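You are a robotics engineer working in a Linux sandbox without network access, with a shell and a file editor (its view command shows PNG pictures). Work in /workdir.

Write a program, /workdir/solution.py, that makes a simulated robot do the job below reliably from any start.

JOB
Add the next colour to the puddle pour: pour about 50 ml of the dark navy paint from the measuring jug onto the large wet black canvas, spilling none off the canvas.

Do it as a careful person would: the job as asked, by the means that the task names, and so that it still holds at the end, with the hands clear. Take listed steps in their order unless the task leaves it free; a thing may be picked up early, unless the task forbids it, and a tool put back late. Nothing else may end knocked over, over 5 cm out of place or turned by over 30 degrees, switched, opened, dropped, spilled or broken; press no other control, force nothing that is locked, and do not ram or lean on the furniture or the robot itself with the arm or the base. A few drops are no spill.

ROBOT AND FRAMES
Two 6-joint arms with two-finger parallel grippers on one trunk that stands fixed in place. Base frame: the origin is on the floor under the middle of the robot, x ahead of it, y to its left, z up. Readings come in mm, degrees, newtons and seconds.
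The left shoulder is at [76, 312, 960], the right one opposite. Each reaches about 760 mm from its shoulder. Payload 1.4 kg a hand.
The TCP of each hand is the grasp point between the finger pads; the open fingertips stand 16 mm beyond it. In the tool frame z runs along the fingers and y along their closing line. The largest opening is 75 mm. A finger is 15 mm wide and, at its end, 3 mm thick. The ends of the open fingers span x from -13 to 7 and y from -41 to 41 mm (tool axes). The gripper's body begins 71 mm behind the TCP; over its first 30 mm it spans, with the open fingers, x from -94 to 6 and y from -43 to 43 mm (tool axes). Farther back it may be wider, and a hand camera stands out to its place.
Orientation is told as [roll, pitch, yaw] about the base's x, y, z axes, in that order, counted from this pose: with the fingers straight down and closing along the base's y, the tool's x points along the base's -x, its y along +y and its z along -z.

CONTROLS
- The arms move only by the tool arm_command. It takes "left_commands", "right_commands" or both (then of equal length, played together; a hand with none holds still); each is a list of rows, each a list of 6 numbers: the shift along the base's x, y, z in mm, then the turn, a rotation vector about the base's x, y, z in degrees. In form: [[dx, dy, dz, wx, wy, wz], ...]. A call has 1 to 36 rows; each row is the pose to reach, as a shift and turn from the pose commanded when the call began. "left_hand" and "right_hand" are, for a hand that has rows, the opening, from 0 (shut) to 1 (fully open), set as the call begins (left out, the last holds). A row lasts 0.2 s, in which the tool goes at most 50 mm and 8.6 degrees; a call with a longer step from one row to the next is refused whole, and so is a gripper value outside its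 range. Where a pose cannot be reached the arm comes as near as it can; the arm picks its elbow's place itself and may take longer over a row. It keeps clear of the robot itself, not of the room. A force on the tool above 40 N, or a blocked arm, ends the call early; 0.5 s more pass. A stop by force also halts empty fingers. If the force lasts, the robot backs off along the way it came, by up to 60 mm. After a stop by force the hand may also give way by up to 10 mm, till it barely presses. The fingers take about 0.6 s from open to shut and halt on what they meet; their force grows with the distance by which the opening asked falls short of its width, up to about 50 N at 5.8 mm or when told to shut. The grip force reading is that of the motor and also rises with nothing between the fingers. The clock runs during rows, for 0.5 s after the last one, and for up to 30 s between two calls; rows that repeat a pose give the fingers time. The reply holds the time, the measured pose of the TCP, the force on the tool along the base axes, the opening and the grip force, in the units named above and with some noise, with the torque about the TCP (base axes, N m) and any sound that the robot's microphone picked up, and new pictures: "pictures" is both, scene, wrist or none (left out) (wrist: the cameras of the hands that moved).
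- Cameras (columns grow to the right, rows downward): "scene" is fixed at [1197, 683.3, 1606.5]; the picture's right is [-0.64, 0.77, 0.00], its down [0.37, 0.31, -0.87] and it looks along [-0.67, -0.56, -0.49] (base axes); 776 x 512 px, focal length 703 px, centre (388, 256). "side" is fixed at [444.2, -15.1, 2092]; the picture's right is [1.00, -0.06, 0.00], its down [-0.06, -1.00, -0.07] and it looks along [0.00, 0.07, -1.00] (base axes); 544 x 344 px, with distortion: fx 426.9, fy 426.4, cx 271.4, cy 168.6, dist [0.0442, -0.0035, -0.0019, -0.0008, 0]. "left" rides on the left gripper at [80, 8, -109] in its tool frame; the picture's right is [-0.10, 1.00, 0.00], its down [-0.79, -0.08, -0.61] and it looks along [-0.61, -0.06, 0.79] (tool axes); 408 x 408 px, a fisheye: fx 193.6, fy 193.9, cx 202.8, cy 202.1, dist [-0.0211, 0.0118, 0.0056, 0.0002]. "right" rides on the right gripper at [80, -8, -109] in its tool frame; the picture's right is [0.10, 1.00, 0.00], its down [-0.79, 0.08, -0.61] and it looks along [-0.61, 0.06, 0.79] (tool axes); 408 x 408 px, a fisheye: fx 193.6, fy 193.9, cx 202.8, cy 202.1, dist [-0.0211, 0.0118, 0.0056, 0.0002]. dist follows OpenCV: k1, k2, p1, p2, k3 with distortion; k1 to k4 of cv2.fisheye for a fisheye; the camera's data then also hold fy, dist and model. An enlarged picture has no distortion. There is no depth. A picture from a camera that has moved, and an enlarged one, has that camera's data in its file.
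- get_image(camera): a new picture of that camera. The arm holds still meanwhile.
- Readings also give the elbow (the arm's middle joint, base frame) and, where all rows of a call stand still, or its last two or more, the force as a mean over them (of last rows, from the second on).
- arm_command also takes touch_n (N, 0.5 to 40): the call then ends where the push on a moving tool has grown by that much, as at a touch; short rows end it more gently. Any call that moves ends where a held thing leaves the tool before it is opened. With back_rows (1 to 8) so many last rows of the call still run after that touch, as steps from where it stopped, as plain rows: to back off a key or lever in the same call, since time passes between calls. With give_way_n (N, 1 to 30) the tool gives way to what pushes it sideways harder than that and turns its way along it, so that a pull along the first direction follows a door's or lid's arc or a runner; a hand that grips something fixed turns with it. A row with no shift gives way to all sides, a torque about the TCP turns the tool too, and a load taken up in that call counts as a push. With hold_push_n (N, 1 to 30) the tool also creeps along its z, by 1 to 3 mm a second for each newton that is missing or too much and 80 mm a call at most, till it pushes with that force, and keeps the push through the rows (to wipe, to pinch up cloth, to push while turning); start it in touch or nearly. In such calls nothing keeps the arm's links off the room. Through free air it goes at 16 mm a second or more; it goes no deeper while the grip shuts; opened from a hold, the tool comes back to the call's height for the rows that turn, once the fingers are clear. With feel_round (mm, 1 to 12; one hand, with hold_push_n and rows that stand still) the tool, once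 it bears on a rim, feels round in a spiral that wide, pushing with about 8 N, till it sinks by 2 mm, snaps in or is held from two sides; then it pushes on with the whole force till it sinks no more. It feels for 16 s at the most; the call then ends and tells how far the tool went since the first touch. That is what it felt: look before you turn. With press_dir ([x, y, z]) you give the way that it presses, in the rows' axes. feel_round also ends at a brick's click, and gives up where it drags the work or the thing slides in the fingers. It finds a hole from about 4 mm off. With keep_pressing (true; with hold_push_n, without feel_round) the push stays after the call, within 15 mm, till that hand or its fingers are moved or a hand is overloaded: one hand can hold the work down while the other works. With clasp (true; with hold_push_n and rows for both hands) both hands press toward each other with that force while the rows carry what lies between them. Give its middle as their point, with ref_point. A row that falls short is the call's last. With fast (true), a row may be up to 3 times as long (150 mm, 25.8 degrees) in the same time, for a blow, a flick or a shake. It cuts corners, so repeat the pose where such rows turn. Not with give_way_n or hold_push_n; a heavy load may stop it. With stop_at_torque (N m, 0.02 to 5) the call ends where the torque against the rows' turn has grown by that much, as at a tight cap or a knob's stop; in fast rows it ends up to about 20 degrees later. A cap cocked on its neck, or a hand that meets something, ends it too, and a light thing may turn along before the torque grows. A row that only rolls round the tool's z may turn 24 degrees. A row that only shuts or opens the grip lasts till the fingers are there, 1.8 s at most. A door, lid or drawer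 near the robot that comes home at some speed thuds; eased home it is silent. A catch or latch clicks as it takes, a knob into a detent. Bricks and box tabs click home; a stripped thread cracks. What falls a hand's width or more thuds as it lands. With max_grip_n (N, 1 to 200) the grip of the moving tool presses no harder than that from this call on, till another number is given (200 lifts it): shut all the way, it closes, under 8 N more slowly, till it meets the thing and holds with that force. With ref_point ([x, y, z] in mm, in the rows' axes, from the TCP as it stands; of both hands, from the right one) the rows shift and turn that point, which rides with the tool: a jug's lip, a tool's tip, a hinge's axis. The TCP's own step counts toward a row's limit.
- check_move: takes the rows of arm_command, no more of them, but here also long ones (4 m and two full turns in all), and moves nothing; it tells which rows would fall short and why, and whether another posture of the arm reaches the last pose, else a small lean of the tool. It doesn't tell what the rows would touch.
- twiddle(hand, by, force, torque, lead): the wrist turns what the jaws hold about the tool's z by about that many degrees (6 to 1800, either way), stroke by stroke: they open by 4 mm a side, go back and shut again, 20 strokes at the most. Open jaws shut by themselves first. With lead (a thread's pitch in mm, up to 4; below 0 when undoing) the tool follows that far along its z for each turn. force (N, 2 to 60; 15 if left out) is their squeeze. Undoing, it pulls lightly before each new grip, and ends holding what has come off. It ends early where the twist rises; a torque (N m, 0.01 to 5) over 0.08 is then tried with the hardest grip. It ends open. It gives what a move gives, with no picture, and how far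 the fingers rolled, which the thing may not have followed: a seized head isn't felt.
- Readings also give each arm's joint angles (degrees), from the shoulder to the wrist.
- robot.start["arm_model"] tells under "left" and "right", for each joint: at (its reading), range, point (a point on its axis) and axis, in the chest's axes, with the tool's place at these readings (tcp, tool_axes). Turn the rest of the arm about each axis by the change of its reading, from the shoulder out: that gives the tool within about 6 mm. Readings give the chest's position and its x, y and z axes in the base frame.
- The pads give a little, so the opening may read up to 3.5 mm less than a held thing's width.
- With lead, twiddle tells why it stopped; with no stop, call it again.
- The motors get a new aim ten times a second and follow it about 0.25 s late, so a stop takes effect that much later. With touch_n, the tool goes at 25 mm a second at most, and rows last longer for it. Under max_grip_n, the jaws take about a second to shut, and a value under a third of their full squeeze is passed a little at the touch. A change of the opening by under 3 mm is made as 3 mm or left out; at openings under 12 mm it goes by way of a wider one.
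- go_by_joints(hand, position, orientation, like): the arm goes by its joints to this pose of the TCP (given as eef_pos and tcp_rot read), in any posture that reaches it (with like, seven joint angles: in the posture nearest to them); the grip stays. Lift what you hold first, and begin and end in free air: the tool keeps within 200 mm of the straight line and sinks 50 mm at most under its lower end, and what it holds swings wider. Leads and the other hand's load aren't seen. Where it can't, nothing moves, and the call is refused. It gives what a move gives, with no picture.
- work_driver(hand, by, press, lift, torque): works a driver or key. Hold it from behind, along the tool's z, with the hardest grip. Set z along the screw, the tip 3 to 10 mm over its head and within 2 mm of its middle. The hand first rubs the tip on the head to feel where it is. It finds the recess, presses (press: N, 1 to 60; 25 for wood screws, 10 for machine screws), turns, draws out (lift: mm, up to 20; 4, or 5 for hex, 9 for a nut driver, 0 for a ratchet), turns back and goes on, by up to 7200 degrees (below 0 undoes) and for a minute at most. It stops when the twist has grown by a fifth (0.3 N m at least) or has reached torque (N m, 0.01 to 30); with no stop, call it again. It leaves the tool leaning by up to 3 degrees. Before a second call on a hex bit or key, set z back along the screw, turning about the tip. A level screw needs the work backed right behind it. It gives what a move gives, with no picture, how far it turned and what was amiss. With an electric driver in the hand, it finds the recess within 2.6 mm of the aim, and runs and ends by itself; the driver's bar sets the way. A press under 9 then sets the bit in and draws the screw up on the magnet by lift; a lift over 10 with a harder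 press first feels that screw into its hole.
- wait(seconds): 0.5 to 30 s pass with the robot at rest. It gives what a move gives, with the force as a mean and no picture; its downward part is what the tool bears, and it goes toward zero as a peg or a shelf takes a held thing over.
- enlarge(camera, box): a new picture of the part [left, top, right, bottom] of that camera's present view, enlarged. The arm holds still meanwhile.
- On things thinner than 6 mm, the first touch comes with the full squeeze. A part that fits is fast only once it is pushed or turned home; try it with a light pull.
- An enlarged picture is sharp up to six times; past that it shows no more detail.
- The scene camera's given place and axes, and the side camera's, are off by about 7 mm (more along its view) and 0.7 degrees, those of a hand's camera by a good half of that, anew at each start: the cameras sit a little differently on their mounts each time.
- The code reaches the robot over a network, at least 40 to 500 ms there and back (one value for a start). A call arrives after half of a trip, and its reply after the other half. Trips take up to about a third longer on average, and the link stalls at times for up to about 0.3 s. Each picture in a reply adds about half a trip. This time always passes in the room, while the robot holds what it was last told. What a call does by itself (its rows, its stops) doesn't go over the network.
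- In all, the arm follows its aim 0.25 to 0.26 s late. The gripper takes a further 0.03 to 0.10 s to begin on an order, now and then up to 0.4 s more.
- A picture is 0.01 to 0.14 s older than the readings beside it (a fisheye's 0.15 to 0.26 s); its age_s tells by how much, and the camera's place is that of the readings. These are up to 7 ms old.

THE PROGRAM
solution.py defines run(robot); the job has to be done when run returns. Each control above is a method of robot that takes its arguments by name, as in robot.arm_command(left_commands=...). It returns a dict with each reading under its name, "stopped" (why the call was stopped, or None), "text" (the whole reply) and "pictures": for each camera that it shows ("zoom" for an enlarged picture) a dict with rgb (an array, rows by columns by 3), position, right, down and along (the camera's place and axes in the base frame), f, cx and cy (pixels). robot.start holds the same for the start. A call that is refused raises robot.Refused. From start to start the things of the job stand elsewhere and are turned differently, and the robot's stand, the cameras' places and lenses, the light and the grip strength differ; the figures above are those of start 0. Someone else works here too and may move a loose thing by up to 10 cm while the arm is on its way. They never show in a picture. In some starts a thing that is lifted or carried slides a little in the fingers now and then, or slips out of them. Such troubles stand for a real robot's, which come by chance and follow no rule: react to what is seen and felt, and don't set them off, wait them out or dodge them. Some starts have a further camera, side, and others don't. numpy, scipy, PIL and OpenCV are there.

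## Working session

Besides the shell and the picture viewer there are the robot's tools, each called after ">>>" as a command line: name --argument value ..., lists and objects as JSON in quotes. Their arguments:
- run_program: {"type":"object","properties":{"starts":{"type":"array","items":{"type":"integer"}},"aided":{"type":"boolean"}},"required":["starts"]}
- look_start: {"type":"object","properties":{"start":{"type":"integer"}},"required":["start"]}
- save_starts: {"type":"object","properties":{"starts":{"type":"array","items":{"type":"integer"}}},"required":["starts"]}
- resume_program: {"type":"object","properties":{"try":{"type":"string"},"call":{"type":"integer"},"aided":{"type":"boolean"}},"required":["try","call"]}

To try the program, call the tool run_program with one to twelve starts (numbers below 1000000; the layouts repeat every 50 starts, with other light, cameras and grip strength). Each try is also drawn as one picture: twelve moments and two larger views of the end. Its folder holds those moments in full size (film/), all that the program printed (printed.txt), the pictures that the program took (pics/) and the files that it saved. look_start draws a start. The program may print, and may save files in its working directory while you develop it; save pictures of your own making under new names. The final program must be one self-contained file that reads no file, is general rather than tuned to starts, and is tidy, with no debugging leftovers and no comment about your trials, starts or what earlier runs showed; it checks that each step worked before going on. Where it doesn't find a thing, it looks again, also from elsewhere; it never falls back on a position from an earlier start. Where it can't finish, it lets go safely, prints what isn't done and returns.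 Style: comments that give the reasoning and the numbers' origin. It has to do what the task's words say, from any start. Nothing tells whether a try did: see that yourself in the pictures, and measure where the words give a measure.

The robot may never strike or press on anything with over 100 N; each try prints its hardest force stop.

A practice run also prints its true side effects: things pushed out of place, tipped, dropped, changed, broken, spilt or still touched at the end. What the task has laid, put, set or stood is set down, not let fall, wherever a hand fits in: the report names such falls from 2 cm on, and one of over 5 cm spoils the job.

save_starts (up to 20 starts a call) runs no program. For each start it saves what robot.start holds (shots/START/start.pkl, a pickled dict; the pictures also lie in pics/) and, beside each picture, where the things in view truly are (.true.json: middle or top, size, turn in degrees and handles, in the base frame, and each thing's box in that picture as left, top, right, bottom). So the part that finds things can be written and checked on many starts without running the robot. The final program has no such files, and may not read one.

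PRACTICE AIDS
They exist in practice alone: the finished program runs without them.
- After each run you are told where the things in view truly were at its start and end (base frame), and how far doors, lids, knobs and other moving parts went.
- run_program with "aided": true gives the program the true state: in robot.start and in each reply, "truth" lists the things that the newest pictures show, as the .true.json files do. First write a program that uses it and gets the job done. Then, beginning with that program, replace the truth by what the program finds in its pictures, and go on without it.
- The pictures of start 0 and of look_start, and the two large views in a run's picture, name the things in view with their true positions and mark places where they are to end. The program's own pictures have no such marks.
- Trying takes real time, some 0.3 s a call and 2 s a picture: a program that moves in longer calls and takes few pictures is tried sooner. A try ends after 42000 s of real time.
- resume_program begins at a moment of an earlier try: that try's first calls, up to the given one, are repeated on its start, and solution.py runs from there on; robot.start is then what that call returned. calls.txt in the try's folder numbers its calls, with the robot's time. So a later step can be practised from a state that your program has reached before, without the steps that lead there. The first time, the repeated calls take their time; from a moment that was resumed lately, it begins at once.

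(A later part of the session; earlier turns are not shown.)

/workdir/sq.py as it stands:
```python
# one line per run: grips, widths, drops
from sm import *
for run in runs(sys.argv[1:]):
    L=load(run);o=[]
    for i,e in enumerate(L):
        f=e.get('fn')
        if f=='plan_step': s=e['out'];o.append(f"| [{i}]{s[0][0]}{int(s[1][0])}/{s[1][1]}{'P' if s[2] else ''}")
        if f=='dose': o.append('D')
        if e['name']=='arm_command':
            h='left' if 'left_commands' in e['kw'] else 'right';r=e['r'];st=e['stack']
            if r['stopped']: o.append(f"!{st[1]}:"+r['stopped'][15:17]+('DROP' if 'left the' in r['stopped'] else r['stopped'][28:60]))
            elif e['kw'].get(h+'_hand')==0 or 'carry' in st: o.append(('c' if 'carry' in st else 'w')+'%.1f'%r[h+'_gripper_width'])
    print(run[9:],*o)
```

>>> run_program --starts '[91,93,95,96,97,99,125,100]'

```text
start 91: the program ran to its end; ended at 167 s after 143 calls; force stops 0; side effects: none; picture: runs/031_start91/film.png
truly, at the start (base frame, mm): measuring jug middle [645.0, -145.0, 962.0], turned 143.0 degrees; large wet canvas middle [682.0, 213.0, 908.0], turned -180.0 degrees; kitchen scale middle [575.0, -400.0, 909.0], turned 92.0 degrees; kitchen scale tare button middle [659.0, -342.0, 919.0], slid to -0.0 (shut 0.0, open 2.0); water spray bottle middle [750.0, -335.0, 1012.0], turned 165.0 degrees; pouring medium jug middle [535.0, -625.0, 1007.0], turned 90.0 degrees; water spray bottle trigger middle [780.0, -343.0, 1080.0], turned to -0.0 degrees (shut 0.0, open 20.0); pouring medium pump middle [558.0, -625.0, 1145.0], slid to -0.0 (shut 0.0, open 22.0)
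truly, at the end (base frame, mm): measuring jug middle [667.0, -139.0, 962.0], turned 129.0 degrees; large wet canvas middle [682.0, 213.0, 908.0], turned -180.0 degrees; kitchen scale middle [575.0, -400.0, 909.0], turned 92.0 degrees; pouring medium jug middle [535.0, -625.0, 1007.0], turned 90.0 degrees; pouring medium pump middle [558.0, -625.0, 1145.0], slid to -0.0 (shut 0.0, open 22.0)
truly, parts that move: kitchen scale tare button slides from 0 (shut) to 2 (open) mm: -0 at the start, -0 to -0 on the way, -0 at the end; water spray bottle trigger turns from 0 (shut) to 20 (open) degrees: -0 at the start, -0 to -0 on the way, -0 at the end; pouring medium pump slides from 0 (shut) to 22 (open) mm: -0 at the start, -0 to -0 on the way, -0 at the end; spinner plate turns from 0 (shut) to 360 (open) degrees: -0 at the start, -0 to -0 on the way, -0 at the end
Poured about 59 ml; the jug stands on the table.

start 93: the program ran to its end; ended at 251 s after 145 calls; force stops 0; side effects: none; picture: runs/031_start93/film.png
truly, at the start (base frame, mm): measuring jug middle [582.0, -154.0, 962.0], turned 147.0 degrees; large wet canvas middle [707.0, 321.0, 909.0], turned 3.0 degrees; kitchen scale middle [575.0, -400.0, 909.0], turned 92.0 degrees; water spray bottle middle [750.0, -335.0, 1012.0], turned 165.0 degrees; pouring medium jug middle [535.0, -625.0, 1007.0], turned 90.0 degrees; water spray bottle trigger middle [780.0, -343.0, 1080.0], turned to -0.0 degrees (shut 0.0, open 20.0); pouring medium pump middle [558.0, -625.0, 1145.0], slid to -0.0 (shut 0.0, open 22.0)
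truly, at the end (base frame, mm): measuring jug middle [579.0, -67.0, 962.0], turned -164.0 degrees; large wet canvas middle [707.0, 321.0, 909.0], turned 3.0 degrees; kitchen scale middle [575.0, -400.0, 909.0], turned 92.0 degrees; pouring medium jug middle [535.0, -625.0, 1007.0], turned 90.0 degrees; pouring medium pump middle [558.0, -625.0, 1145.0], slid to -0.0 (shut 0.0, open 22.0)
truly, parts that move: water spray bottle trigger turns from 0 (shut) to 20 (open) degrees: -0 at the start, -0 to -0 on the way, -0 at the end; pouring medium pump slides from 0 (shut) to 22 (open) mm: -0 at the start, -0 to -0 on the way, -0 at the end; kitchen scale tare button slides from 0 (shut) to 2 (open) mm: -0 at the start, -0 to -0 on the way, -0 at the end; torch gas knob turns from 0 (shut) to 90 (open) degrees: 0 at the start, 0 to 0 on the way, 0 at the end; torch igniter button slides from 0 (shut) to 6 (open) mm: -0 at the start, -0 to -0 on the way, -0 at the end
Poured about 45 ml; the jug stands on the table.

start 95: the program ran to its end; ended at 246 s after 151 calls; force stops 0; side effects: none; picture: runs/031_start95/film.png
truly, at the start (base frame, mm): measuring jug middle [600.0, -239.0, 962.0], turned -66.0 degrees; large wet canvas middle [777.0, 236.0, 925.0], turned 90.0 degrees; kitchen scale middle [625.0, -450.0, 909.0], turned 92.0 degrees; white paint cup middle [642.0, 596.0, 948.0], turned 90.0 degrees; water spray bottle middle [800.0, -385.0, 1012.0], turned 165.0 degrees; pouring medium jug middle [585.0, -675.0, 1007.0], turned 90.0 degrees
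truly, at the end (base frame, mm): measuring jug middle [578.0, -125.0, 962.0], turned -160.0 degrees; large wet canvas middle [777.0, 236.0, 925.0], turned 90.0 degrees
truly, parts that move: pouring medium pump slides from 0 (shut) to 22 (open) mm: -0 at the start, -0 to -0 on the way, -0 at the end; water spray bottle trigger turns from 0 (shut) to 20 (open) degrees: -0 at the start, -0 to -0 on the way, -0 at the end; kitchen scale tare button slides from 0 (shut) to 2 (open) mm: -0 at the start, -0 to -0 on the way, -0 at the end; torch gas knob turns from 0 (shut) to 90 (open) degrees: 0 at the start, 0 to 0 on the way, 0 at the end
Poured about 50 ml; the jug stands on the table.

start 96: the program ran to its end; ended at 212 s after 172 calls; force stops 0; side effects: none; picture: runs/031_start96/film.png
truly, at the start (base frame, mm): measuring jug middle [600.0, -268.0, 962.0], turned 130.0 degrees; large wet canvas middle [607.0, 233.0, 925.0], turned 5.0 degrees; kitchen scale middle [425.0, -500.0, 909.0], turned 92.0 degrees; white paint cup middle [442.0, 546.0, 948.0], turned 90.0 degrees; kitchen scale tare button middle [509.0, -442.0, 919.0], slid to -0.0 (shut 0.0, open 2.0); pouring medium jug middle [385.0, -725.0, 1007.0], turned 90.0 degrees; pouring medium pump middle [408.0, -725.0, 1145.0], slid to -0.0 (shut 0.0, open 22.0); water spray bottle middle [600.0, -435.0, 1012.0], turned 165.0 degrees; magenta paint cup middle [559.0, 566.0, 947.0], turned 90.0 degrees; magenta-dipped stirring stick middle [564.0, 583.0, 971.0], turned 75.0 degrees; water spray bottle trigger middle [630.0, -443.0, 1080.0], turned to -0.0 degrees (shut 0.0, open 20.0); copper-dipped stirring stick middle [625.0, 533.0, 901.0], turned -174.0 degrees
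truly, at the end (base frame, mm): measuring jug middle [463.0, -146.0, 962.0], turned -179.0 degrees; large wet canvas middle [607.0, 233.0, 925.0], turned 5.0 degrees; kitchen scale middle [425.0, -500.0, 909.0], turned 92.0 degrees; white paint cup middle [442.0, 546.0, 948.0], turned 90.0 degrees; kitchen scale tare button middle [509.0, -442.0, 919.0], slid to -0.0 (shut 0.0, open 2.0); water spray bottle middle [600.0, -435.0, 1012.0], turned 165.0 degrees; pouring medium pump middle [408.0, -725.0, 1145.0], slid to -0.0 (shut 0.0, open 22.0); pouring medium jug middle [385.0, -725.0, 1007.0], turned 90.0 degrees; water spray bottle trigger middle [630.0, -443.0, 1080.0], turned to -0.0 degrees (shut 0.0, open 20.0); magenta paint cup middle [559.0, 566.0, 947.0], turned 90.0 degrees; magenta-dipped stirring stick middle [564.0, 583.0, 971.0], turned 75.0 degrees
truly, parts that move: kitchen scale tare button slides from 0 (shut) to 2 (open) mm: -0 at the start, -0 to -0 on the way, -0 at the end; pouring medium pump slides from 0 (shut) to 22 (open) mm: -0 at the start, -0 to -0 on the way, -0 at the end; water spray bottle trigger turns from 0 (shut) to 20 (open) degrees: -0 at the start, -0 to -0 on the way, -0 at the end; spinner plate turns from 0 (shut) to 360 (open) degrees: -0 at the start, -0 to -0 on the way, -0 at the end; torch gas knob turns from 0 (shut) to 90 (open) degrees: 0 at the start, 0 to 0 on the way, 0 at the end; rag box flap turns from 0 (shut) to 88 (open) degrees: 0 at the start, 0 to 0 on the way, 0 at the end
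Poured about 48 ml; the jug stands on the table.

start 97: the program ran to its end; ended at 211 s after 148 calls; force stops 0; side effects: none; picture: runs/031_start97/film.png
truly, at the start (base frame, mm): measuring jug middle [586.0, -225.0, 962.0], turned 73.0 degrees; large wet canvas middle [765.0, 240.0, 925.0], turned 175.0 degrees; kitchen scale middle [575.0, -450.0, 909.0], turned 92.0 degrees; kitchen scale tare button middle [659.0, -392.0, 919.0], slid to -0.0 (shut 0.0, open 2.0); water spray bottle middle [750.0, -385.0, 1012.0], turned 165.0 degrees; pouring medium jug middle [535.0, -675.0, 1007.0], turned 90.0 degrees; white paint cup middle [592.0, 596.0, 948.0], turned 90.0 degrees; water spray bottle trigger middle [780.0, -393.0, 1080.0], turned to -0.0 degrees (shut 0.0, open 20.0)
truly, at the end (base frame, mm): measuring jug middle [562.0, -95.0, 962.0], turned 176.0 degrees; large wet canvas middle [765.0, 240.0, 925.0], turned 175.0 degrees; kitchen scale middle [575.0, -450.0, 909.0], turned 92.0 degrees
truly, parts that move: kitchen scale tare button slides from 0 (shut) to 2 (open) mm: -0 at the start, -0 to -0 on the way, -0 at the end; water spray bottle trigger turns from 0 (shut) to 20 (open) degrees: -0 at the start, -0 to -0 on the way, -0 at the end; pouring medium pump slides from 0 (shut) to 22 (open) mm: -0 at the start, -0 to -0 on the way, -0 at the end; spinner plate turns from 0 (shut) to 360 (open) degrees: -0 at the start, -0 to -0 on the way, -0 at the end
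Poured about 50 ml; the jug stands on the table.

start 99: the program ran to its end; ended at 347 s after 191 calls; force stops 0; side effects: none; picture: runs/031_start99/film.png
truly, at the start (base frame, mm): measuring jug middle [591.0, -161.0, 962.0], turned 39.0 degrees; large wet canvas middle [713.0, 244.0, 925.0], turned 3.0 degrees; kitchen scale middle [575.0, -500.0, 909.0], turned 92.0 degrees; kitchen scale tare button middle [659.0, -442.0, 919.0], slid to -0.0 (shut 0.0, open 2.0); water spray bottle middle [750.0, -435.0, 1012.0], turned 165.0 degrees; white paint cup middle [592.0, 546.0, 948.0], turned 90.0 degrees
truly, at the end (base frame, mm): measuring jug middle [588.0, -72.0, 962.0], turned -152.0 degrees; large wet canvas middle [713.0, 244.0, 925.0], turned 3.0 degrees; kitchen scale middle [575.0, -500.0, 909.0], turned 92.0 degrees
truly, parts that move: kitchen scale tare button slides from 0 (shut) to 2 (open) mm: -0 at the start, -0 to -0 on the way, -0 at the end; water spray bottle trigger turns from 0 (shut) to 20 (open) degrees: -0 at the start, -0 to -0 on the way, -0 at the end; torch gas knob turns from 0 (shut) to 90 (open) degrees: 0 at the start, 0 to 0 on the way, 0 at the end; torch igniter button slides from 0 (shut) to 6 (open) mm: -0 at the start, -0 to -0 on the way, -0 at the end
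Poured about 51 ml; the jug stands on the table.

start 125: the program ran to its end; ended at 213 s after 206 calls; force stops 0; side effects: none; picture: runs/031_start125/film.png
truly, at the start (base frame, mm): measuring jug middle [672.0, -155.0, 962.0], turned -125.0 degrees; large wet canvas middle [634.0, 342.0, 908.0], turned -2.0 degrees; kitchen scale middle [525.0, -400.0, 909.0], turned 92.0 degrees; kitchen scale tare button middle [609.0, -342.0, 919.0], slid to -0.0 (shut 0.0, open 2.0); white paint cup middle [542.0, 646.0, 948.0], turned 90.0 degrees; pouring medium jug middle [485.0, -625.0, 1007.0], turned 90.0 degrees; water spray bottle middle [700.0, -335.0, 1012.0], turned 165.0 degrees
truly, at the end (base frame, mm): measuring jug middle [584.0, -90.0, 962.0], turned -177.0 degrees; large wet canvas middle [634.0, 342.0, 908.0], turned -2.0 degrees; kitchen scale middle [525.0, -400.0, 909.0], turned 92.0 degrees; pouring medium pump middle [508.0, -625.0, 1145.0], slid to -0.0 (shut 0.0, open 22.0); pouring medium jug middle [485.0, -625.0, 1007.0], turned 90.0 degrees
truly, parts that move: kitchen scale tare button slides from 0 (shut) to 2 (open) mm: -0 at the start, -0 to -0 on the way, -0 at the end; pouring medium pump slides from 0 (shut) to 22 (open) mm: -0 at the start, -0 to -0 on the way, -0 at the end; water spray bottle trigger turns from 0 (shut) to 20 (open) degrees: -0 at the start, -0 to -0 on the way, -0 at the end; spinner plate turns from 0 (shut) to 360 (open) degrees: -0 at the start, -0 to -0 on the way, -0 at the end
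Poured about 48 ml; the jug stands on the table.

start 100: the program ran to its end; ended at 360 s after 191 calls; force stops 0; side effects: none; picture: runs/031_start100/film.png
truly, at the start (base frame, mm): measuring jug middle [507.0, -144.0, 962.0], turned 2.0 degrees; large wet canvas middle [599.0, 198.0, 909.0], turned -3.0 degrees; kitchen scale middle [475.0, -450.0, 909.0], turned 92.0 degrees; kitchen scale tare button middle [559.0, -392.0, 919.0], slid to -0.0 (shut 0.0, open 2.0); white paint cup middle [492.0, 596.0, 948.0], turned 90.0 degrees; water spray bottle middle [650.0, -385.0, 1012.0], turned 165.0 degrees; magenta paint cup middle [609.0, 616.0, 947.0], turned 90.0 degrees; magenta-dipped stirring stick middle [614.0, 633.0, 971.0], turned 75.0 degrees
truly, at the end (base frame, mm): measuring jug middle [535.0, -168.0, 962.0], turned -166.0 degrees; large wet canvas middle [599.0, 198.0, 909.0], turned -3.0 degrees; kitchen scale middle [475.0, -450.0, 909.0], turned 92.0 degrees; kitchen scale tare button middle [559.0, -392.0, 919.0], slid to -0.0 (shut 0.0, open 2.0); pouring medium pump middle [458.0, -675.0, 1145.0], slid to -0.0 (shut 0.0, open 22.0); pouring medium jug middle [435.0, -675.0, 1007.0], turned 90.0 degrees; white paint cup middle [492.0, 596.0, 948.0], turned 90.0 degrees
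truly, parts that move: kitchen scale tare button slides from 0 (shut) to 2 (open) mm: -0 at the start, -0 to -0 on the way, -0 at the end; water spray bottle trigger turns from 0 (shut) to 20 (open) degrees: -0 at the start, -0 to -0 on the way, -0 at the end; pouring medium pump slides from 0 (shut) to 22 (open) mm: -0 at the start, -0 to -0 on the way, -0 at the end; torch gas knob turns from 0 (shut) to 90 (open) degrees: 0 at the start, 0 to 0 on the way, 0 at the end; rag box flap turns from 0 (shut) to 88 (open) degrees: 0 at the start, 0 to 0 on the way, 0 at the end
Poured about 56 ml; the jug stands on the table.
```

```bash
cd /workdir && python sq.py 031 && python sm.py 031 91 100 2>&1 | cut -c1-400 | head -60
```

```text
100 | [20]r308/58 w11.0 c4.0 c4.0 | [48]l128/52P | [60]l128/58P w8.0 !lift:10DROP | [83]l128/58P w7.6 c4.9 c2.9 | [111]l128/63P w6.8 c6.7 D c5.7
125 | [20]r116/58 w11.0 c11.0 | [47]l128/52P w5.5 c4.8 D c3.1
91 | [20]r128/58P w6.1 c6.1 D c6.1
93 | [20]r60/45 w7.4 c7.4 | [47]l128/58P w9.0 c8.8 D c8.8
95 | [20]r130/58 w11.6 c11.3 | [50]l128/63P w11.9 c11.9 D c11.6
96 | [20]r130/45 w6.7 c6.7 | [47]l128/52P w8.5 c8.5 D c8.3
97 | [20]r137/52 w10.8 c10.8 | [47]l128/58P w8.3 c7.2 D c6.5
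99 | [20]r308/52 w6.2 c2.4 | [47]r308/52 w9.2 c5.7 | [75]r60/52 w10.0 c9.7 | [103]l128/58P w7.8 !carry:15DROP | [127]l128/58P w11.6 c8.9 D c8.9
031_start100 
  [20] r (308, 58, -1) relay rf0.64 w11.0 c4.0 c4.0 
  [48] l (128, 52, -1) POUR rf0.65 
  [60] l (128, 58, -1) POUR rf0.61 w8.0 !![72] lift stopped in row 10 (left hand): the held thing left the tool; the comma 
  [83] l (128, 58, -1) POUR rf0.65 w7.6 c4.9 c2.9 
  [111] l (128, 63, -1) POUR rf0.61 w6.8 c6.7 
    dose T=0.00: STOP ^21:1 ^3 4 ^8 11 13 15 17 18 20 22 24 25 26 28 29 30 31 32 33 34 35 36 37 ^38 ^42 44 45 STOP 56 55 56 c5.7
031_start91 
  [20] r (128, 58, 1) POUR rf0.55 w6.1 c6.1 
    dose T=0.00: STOP ^21:3 4 5 6 ^8 10 11 13 15 16 18 19 20 22 23 24 25 26 27 28 29 30 31 32 33 34 ^36 ^37 ^4:40 43 STOP 58 59 c6.1
```

```bash
cd /workdir && cat build.sh && wc -l src/*.py && cat src/pour.py src/main.py
```

```text
./mk.sh src/geom.py src/plan.py src/arm.py src/vis.py src/pour.py src/main.py "$@"
  145 src/arm.py
  100 src/devlog.py
  145 src/geom.py
  315 src/main.py
  171 src/plan.py
   64 src/pour.py
  298 src/vis.py
   36 src/vis0.py
    1 src/wa.py
    1 src/wb.py
   26 src/xb.py
    3 src/xh.py
 1305 total
# ------------------------------------------------------- measuring the paint
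WANTED = 50.0            # ml
ENOUGH = 41.0            # ml; topping up from here would overshoot by more than is missing
PUDDLE_DEPTH = 4.0       # to which this paint spreads on the wet canvas
DRY_TILT = 38.0          # a jug half full begins to run at 40 degrees
SLOW_FLOW = 1.5          # ml/s
# Once the jug is told to tip back, paint comes for this many seconds, and these ml from the spout.
STOP_TIME, AFTER_RUN = 0.7, 2.5
UNSEEN_STEP = 2.5        # ml; what a step of 0.4 degrees brings in its first two seconds


class Puddle:
    """The poured paint, seen as the dark disc that covers the light rings."""
    HALF, DRIFT = 90, 36     # the square that is looked at, and how far the view may wander

    def __init__(self, picture, rings):
        self.rings, self.drift = rings, np.zeros(2)
        self.before = self.lightness(picture, self.HALF)
        points = self.square(self.HALF)
        inside = np.linalg.norm(points, axis=-1) < RINGS_R + 3
        self.dim = 0.4 * np.percentile(self.before[inside], 85)
        self.light = inside & (self.before > self.dim)
        self.points = points[self.light]
        self.radii = np.zeros(1)       # of the light points from the disc's centre, in order

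    @staticmethod
    def square(half):
        steps = np.arange(-half, half + 1.0)
        return np.stack(np.meshgrid(steps, steps), -1)

    def lightness(self, picture, half):
        """The red channel, in which gold and copper are light too, less the sheen of
        the wet paint, which is no more than the least blue nearby."""
        view = top_view(picture, self.rings, half)
        return view[..., 0] - cv2.morphologyEx(cv2.blur(view[..., 2], (3, 3)), cv2.MORPH_OPEN, np.ones((21, 21)))

    def covered_area(self, picture):
        """How much of the rings lies under paint; the disc's centre is found anew from its outline."""
        # The soft arm lets its camera wander, so what is left of the rings is first laid on
        # their first picture. Paint only darkens: light where there was none is a mismatch.
        wide = self.lightness(picture, self.HALF + self.DRIFT)
        fit = cv2.matchTemplate(np.float32(wide > self.dim), np.float32(self.light) - 0.6, cv2.TM_CCORR)
        drifts = self.square(self.DRIFT)
        row, column = np.unravel_index(np.argmax(fit - 3 * np.linalg.norm(drifts - self.drift, axis=-1)), fit.shape)
        self.drift = drifts[row, column]
        now = wide[row:row + len(self.light), column:column + len(self.light)]
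        covered = (now < 0.5 * self.before)[self.light]
        if covered.sum() < 80:
            return 0
        guess = np.r_[np.median(self.points[covered], 0), np.sqrt(covered.sum() / 2)]

        def misfit(disc):
            within = 0.5 + 0.5 * np.tanh((disc[2] - np.linalg.norm(self.points - disc[:2], axis=1)) / 2)
            return np.r_[within - covered, 0.06 * (disc - guess)[:2]]

        disc = least_squares(misfit, guess, max_nfev=25).x
        self.radii = np.r_[0, np.sort(np.linalg.norm(self.points - disc[:2], axis=1))]
        return int(np.sum(self.radii[1:] < disc[2]))

    def ml(self, area):
        """The paint in the disc that covers this much of the rings; the rest of it lies unseen on the black."""
        return np.pi * self.radii[area] ** 2 * PUDDLE_DEPTH / 1000


# ------------------------------------------------------------------- the job
class Job:
    def __init__(self, robot):
        self.robot = robot
        self.arms = {hand: Arm(robot, hand) for hand in HANDS}
        self.jug = self.canvas = self.edge = None     # as surveyed
        self.rings_seen = None            # in the scene camera's own terms
        self.correction = np.zeros(3)     # added to what the survey sees
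        self.stand = None                 # where the jug in the hand is to be set down
        self.puddle = None
        self.tilt = self.rise = self.poured = 0.0

    # -------- looking
    def zoom(self, camera, picture, points):
        return self.robot.enlarge(camera=camera, box=box_around(picture, points))["pictures"]["zoom"]

    def picture(self, camera):
        return self.robot.get_image(camera=camera)["pictures"][camera]

    def views(self):
        """(camera, picture) of the table: the scene camera's twice, then each hand's from above."""
        for _ in range(2):
            yield "scene", self.picture("scene")
        for inwards, hand in itertools.product((15, -35), HANDS):
            arm = self.arms[hand]
            arm.reach_out(viewpoint(hand, inwards if hand == "right" else -inwards, 200, 1215, 50))
            yield hand, self.picture(hand)
            arm.park()

    def see_jug(self, camera, picture, table):
        for leaning, guess in itertools.product((False, True), jug_places(Edges(picture), table, 4, 80, 3)):
            at = guess[:3, 3]
            edges = Edges(self.zoom(camera, picture, [circle(at, 80), circle(at + JUG_H * UP, 115)]))
            sight = unit(at - picture["position"])
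            places = across_view(picture, at, 10) + np.arange(-90, 91, 15)[:, None, None] * sight
            score, jug, lead = find_jug(edges, places.reshape(-1, 3), leaning)
            # The way of its spout shows less clearly when it leans, and matters only while it is to be taken.
            turn_known = lead > 0.01 if lean(jug) > 14 else lead > 0.025 or self.poured >= ENOUGH
            # The jug scores 0.6 to 0.85, other dark things less.
            if score > 0.59 and turn_known and holds_paint(edges.picture, jug):
                return jug

    def see_canvas(self, camera, picture, places):
        score, rings = find_rings(picture, places)
        if score > 0.65:
            close = self.zoom(camera, picture, circle(rings[:3, 3], 130))
            score, rings = find_rings(close, across_view(picture, rings[:3, 3], 10))
            lead, canvas = find_canvas(picture, rings[:3, 3])
            if score > 0.7 and lead > 0.05:
                self.rings_seen = rings[:3, 3] if camera == "scene" else None
                return self.level(canvas, CANVAS_Z)

    def level(self, pose, height):
        return standing(np.r_[(pose[:3, 3] + self.correction)[:2], height], bearing(pose[:3, 0]))

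    def grounded(self, jug):
        """The jug as seen, set on what bears it. After a slip that may be the canvas, or its edge."""
        gap = canvas_gap(self.canvas, jug[:3, 3] + self.correction)
        if lean(jug) < 10 or gap > 100:
            return self.level(jug, TABLE_Z if gap > 0 else CANVAS_Z)
        return shift(*self.correction[:2], TABLE_Z + FOOT_R * np.hypot(*jug[:2, 2]) - jug[2, 3]) @ jug

    def survey(self):
        """Find the jug, the canvas and the table's edge, looking on till all are seen."""
        # Once paint covers the rings, the canvas is taken to lie where it was last seen.
        jug, canvas = None, self.canvas if self.poured else None
        for camera, picture in self.views():
            # A hand camera's place and lean are less sure, and with them the table's height.
            heights = [0] if camera == "scene" else [-45, -15, 15, 45]
            table = grid(np.arange(100, 1100, 6.0), np.arange(-1000, 1000, 6.0), TABLE_Z + np.array(heights))
            table = table[in_view(picture, project(picture, table + 50 * UP))]
            if jug is None:
                jug = self.see_jug(camera, picture, table)
            if canvas is None:
                canvas = self.see_canvas(camera, picture, table + (CANVAS_Z - TABLE_Z) * UP)
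            if jug is None or canvas is None:
                continue
            if self.edge is None:
                score, edge = find_edge(picture, jug[:3, 3], canvas)
                self.edge = edge if score > 0.15 else None
            if self.edge is not None:
                self.canvas = canvas
                self.jug = self.grounded(jug)
                return self.park()
        missing = "the standing jug" if jug is None else "the canvas" if canvas is None else "the table's edge"
        raise GiveUp(missing + " is not to be seen")

    def canvas_moved(self):
        """Whether someone has shifted the canvas since it was seen; if so, it is placed anew."""
        if self.rings_seen is None or self.poured:
            return False
        picture = self.picture("scene")
        steps = np.arange(-150.0, 151.0, 6.0)
        canvas = self.see_canvas("scene", picture, self.rings_seen + grid(steps, steps, [0.0]))
        moved = canvas is not None and np.linalg.norm(rings_of(canvas) - rings_of(self.canvas)) > 15
        if moved:
            self.canvas = canvas
        return moved

    # -------- handling the jug
    def aim_at_jug(self, arm, grip):
        """The jug's pose in this arm's readings. They are off by up to 25 mm and 6 degrees, so the
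        hand aims by its own camera, from 70 mm over the rim, which then shows as an open ellipse."""
        rise = max(JUG_H + 70 - apply(grip, CAMERA_IN_TOOL)[2], 95)
        look = self.jug @ shift(*(rise * UP - 35 * unit(grip[:3, 2] * [1, 1, 0]))) @ grip
        arm.reach_out(look, opening=0.8)
        score, seen = refind_jug(self.picture(arm.hand), self.jug)
        # A true fit scores 0.5 to 0.7 and a chance one up to 0.45: a weak one must be seen twice.
        if score < 0.54:
            first = seen
            arm.line(shift(z=25) @ arm.aim, mm=5)
            score, seen = refind_jug(self.picture(arm.hand), self.jug)
            if score < 0.46 or np.linalg.norm((seen - first)[:3, 3]) > 20:
                raise TryAgain
        return seen

    def take(self, arm, place, slant, side):
        """Pinch the jug's wall. Returns the shift from surveyed places to this arm's readings."""
        grip = pinch(place, slant, side)
        seen = self.aim_at_jug(arm, grip)
        offset = apply(seen, grip[:3, 3]) - apply(self.jug, grip[:3, 3])
        goals = [seen @ pinch(place, flatter, side) for flatter in range(slant, 71)]
        goals = [goal for goal in goals if slack(arm.hand, goal) > 4]
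        if not goals or np.hypot(*offset[:2]) > 35:
            # The survey was off or the jug has been moved: the plan no longer holds.
            self.correction += offset * [1, 1, 0]
            raise TryAgain
        if self.canvas_moved():
            raise TryAgain
        goal = goals[0]
        # Coming in from behind, the fingertips pass the rim before it curves across their way.
        back = self.jug[:3, :3] @ (UP - 0.4 * unit(grip[:3, 2] * [1, 1, 0]))
        arm.line(shift(*HOVER * back) @ goal, mm=10)
        arm.at_jug = True
        arm.lift(goal, HOVER, -2, 8, back)
        # A finger that stands on the rim leaves the hand high.
        if arm.pose[2, 3] - goal[2, 3] > 7:
            arm.lift(goal, -2, -8, 3)
        if arm.pose[2, 3] - goal[2, 3] > 12:
            raise TryAgain
        arm.hold(5, opening=0.0)
        # The 3 mm wall, being curved, keeps the jaws 4 to 13 mm apart.
        if not 3 < arm.width < 16:
            raise TryAgain
        arm.grip, arm.pinch_width = np.linalg.inv(shift(*offset) @ self.jug) @ goal, arm.width
        return shift(*offset)

    def lift(self, arm):
        """Raise the jug just clear, and make sure that it has come up in the fingers."""
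        start = arm.pose[2, 3]
        base = shift(z=start - arm.aim[2, 3]) @ arm.aim
        arm.lift(base, arm.aim[2, 3] - start, RELAY_LIFT, 10, load=JUG_WEIGHT)
        short = start + RELAY_LIFT - arm.pose[2, 3]
        if short > 8:
            arm.lift(base, RELAY_LIFT, RELAY_LIFT + min(short, 25) - 4, 5)
        if arm.slid() or arm.pose[2, 3] - start < 15:
            raise TryAgain

    def carry(self, arm, to):
        """Move the jug straight there, gently, since paint slops. It rises before
        it goes and sinks as it arrives, so that it clears the canvas's edge."""
        start = arm.aim @ np.linalg.inv(arm.grip)
        rise = to[2, 3] - start[2, 3]
        end = shift(z=-rise) @ within_reach(arm.hand, [to @ arm.grip])[0] @ np.linalg.inv(arm.grip)
        way = max(np.linalg.norm((end - start)[:3, 3]) / 25, np.linalg.norm(rotation_between(start, end)) / 6)
        across, up = eased(int(min(10 + way, 30))), eased(4 + int(abs(rise) / 12))
        # The two motions share three rows, in which each barely moves.
        first, second = (up, across) if rise > 0 else (across, up)
        first, second = np.r_[first, np.ones(len(second) - 3)], np.r_[np.zeros(len(first) - 3), second]
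        up, across = (first, second) if rise > 0 else (second, first)
        arm.follow([shift(z=rise * u) @ blend(start, end, a) @ arm.grip for u, a in zip(up, across)])

    def put(self, arm):
        """Set the jug down on its stand: let the table take its weight, then open by degrees."""
        self.carry(arm, shift(z=RELAY_LIFT) @ self.stand)
        arm.line(shift(z=-4) @ self.stand @ arm.grip, mm=3.5)
        arm.hold(6, load=-1.0)
        arm.aim, arm.grip, arm.load = arm.pose, None, 0.0
        arm.hold(2, opening=(arm.width + 4) / 75)

    def park(self):
        """Leave the jug standing and both hands clear."""
        for arm in sorted(self.arms.values(), key=lambda arm: arm.at_jug):
            if arm.grip is not None:
                with contextlib.suppress(TryAgain):
                    self.put(arm)
            arm.park()

    # -------- pouring
    def watch(self, arm):
        """Bring this arm's camera as near over the rings as it gets, clear of the other hand."""
        way = rings_of(self.canvas) - BASE[arm.hand]
        arm.reach_out(viewpoint(arm.hand, bearing(way), np.clip(np.hypot(*way[:2]) - 430, 100, 280), 1232, 35))

    def gauge(self, arm):
        """A function that gives the area of the rings that this arm's camera sees covered."""
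        picture = self.picture(arm.hand)
        if not self.poured:
            rings = rings_of(self.canvas)
            close = self.zoom(arm.hand, picture, across_view(picture, rings, 190))
            rings = find_rings(close, across_view(picture, rings, 130))[1][:3, 3]
            close = self.zoom(arm.hand, picture, circle(rings, 135))
            score, rings = find_rings(close, across_view(picture, rings, 10))
            if score < 0.7:
                raise TryAgain
            self.puddle = Puddle(close, rings)
        area = circle(self.puddle.rings[:3, 3], 135)
        return lambda: self.puddle.covered_area(self.zoom(arm.hand, picture, area))

    def tip(self, arm, spot, tilt, rows, rise=0.0):
        poses = [spot @ shift(z=self.rise + (rise - self.rise) * s) @ tipped(self.tilt + (tilt - self.tilt) * s)
                 for s in eased(rows)]
        self.tilt, self.rise = tilt, rise
        arm.follow(poses @ arm.grip)

    def dose(self, arm, spot, gauge):
        """Tip on by little steps while the paint runs slowly, and back in time for the wanted amount."""
        self.tip(arm, spot, self.tilt, 5)
        seen = [(arm.clock, gauge())]      # (time, covered area)
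        now, period = arm.clock, 0.5
        steps = []                         # the covered area at each step
        while True:
            now += period
            then, earlier = next((s for s in reversed(seen) if s[0] < now - 0.6), seen[0])
            seen.append((now, gauge()))
            self.poured = ml = self.puddle.ml(seen[-1][1])
            rate = (ml - self.puddle.ml(earlier)) / (now - then)
            # Steps that show no paint yet may have sent it where it is not seen, or be held up by a joint's friction.
            unanswered = sum(ml - self.puddle.ml(area) < 1.5 for area in steps) if ml > 10 else 0
            # This picture is a period old, and the next chance to stop comes a period later.
            if ml + AFTER_RUN + max(rate * (STOP_TIME + 1.5 * period), UNSEEN_STEP * unanswered) >= WANTED:
                break
            if rate < SLOW_FLOW:
                if self.tilt >= MAX_TILT or arm.slid():
                    break
                # A degree frees some 20 ml.
                self.tip(arm, spot, self.tilt + (0.7 if ml < 1 else 0.4), 1)
                # Pictures carry no time. One takes 1.5 trips of the network; a step takes one, and 0.7 s.
                now, steps = arm.clock, steps + [seen[-1][1]]
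                period = max((now - seen[0][0] - 0.7 * len(steps)) / (len(seen) + len(steps) / 1.5), 0.08)
        # As the joints reverse, their friction lets a stretched arm sink by up to 30 mm.
        self.tip(arm, spot, self.tilt - 9, 3, rise=35.0)
        # The spout drains and the puddle spreads out within some five seconds.
        arm.hold(22)
        self.poured = float(np.median([self.puddle.ml(gauge()) for _ in range(3)]))

    def pour(self, arm, offset):
        """Bring the lifted jug over the rings, pour, and turn it upright there."""
        for _ in range(3):
            cost, spot = plan_pour(arm.hand, arm.grip, offset @ self.canvas)
            if not np.isfinite(cost):
                raise TryAgain
            self.carry(arm, spot @ tipped(0))
            if arm.slid():
                raise TryAgain
            if not self.canvas_moved():
                break
        watcher = self.arms[other(arm.hand)]
        self.watch(watcher)
        self.tilt = self.rise = 0.0
        try:
            self.tip(arm, spot, DRY_TILT, 26)
            gauge = self.gauge(watcher)
            # The least that a fresh start of the flow brings is about 10 ml.
            for _ in range(3):
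                if self.poured < ENOUGH and not arm.slid():
                    self.dose(arm, spot, gauge)
        finally:
            if arm.grip is not None:
                self.tip(arm, spot, 0.0, 36)
        if self.poured < ENOUGH and not arm.slid():
            raise GiveUp("no more paint is seen to come")

    def do(self):
        for arm in self.arms.values():
            arm.unfold()
        relays, failures, origin = 0, 0, None
        while True:
            self.survey()
            if self.jug[2, 3] == TABLE_Z:
                if self.poured >= ENOUGH:
                    return
                origin = self.jug[:3, 3]
            elif origin is None:
                raise GiveUp("the jug stands on the canvas, and no free place for it is known")
            if relays + failures >= 16:
                raise GiveUp("the jug could not be taken and held")
            room = Room(origin, self.canvas, (self.edge[0] + self.correction, self.edge[1]))
            step = plan_step(self.jug, room, 40 + 30 * relays, min(2 * failures, 6))
            arm = self.arms[step.hand]
            try:
                offset = self.take(arm, *step.pinch)
                self.stand = offset @ self.jug
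                self.lift(arm)
                self.stand = offset @ step.stand
                if step.pours and self.poured < ENOUGH:
                    self.pour(arm, offset)
                else:
                    relays += 1
            except TryAgain:
                failures += 1
            self.park()


def run(robot):
    job = Job(robot)
    try:
        job.do()
        print(f"Poured about {job.poured:.0f} ml; the jug stands on the table.")
    except (GiveUp, robot.Refused) as why:
        print(f"Not done: {why}. About {job.poured:.0f} of {WANTED:.0f} ml are poured.")
        try:
            job.park()
        except (GiveUp, robot.Refused) as why:
            print(f"The hands could not be brought clear: {why}.")
```

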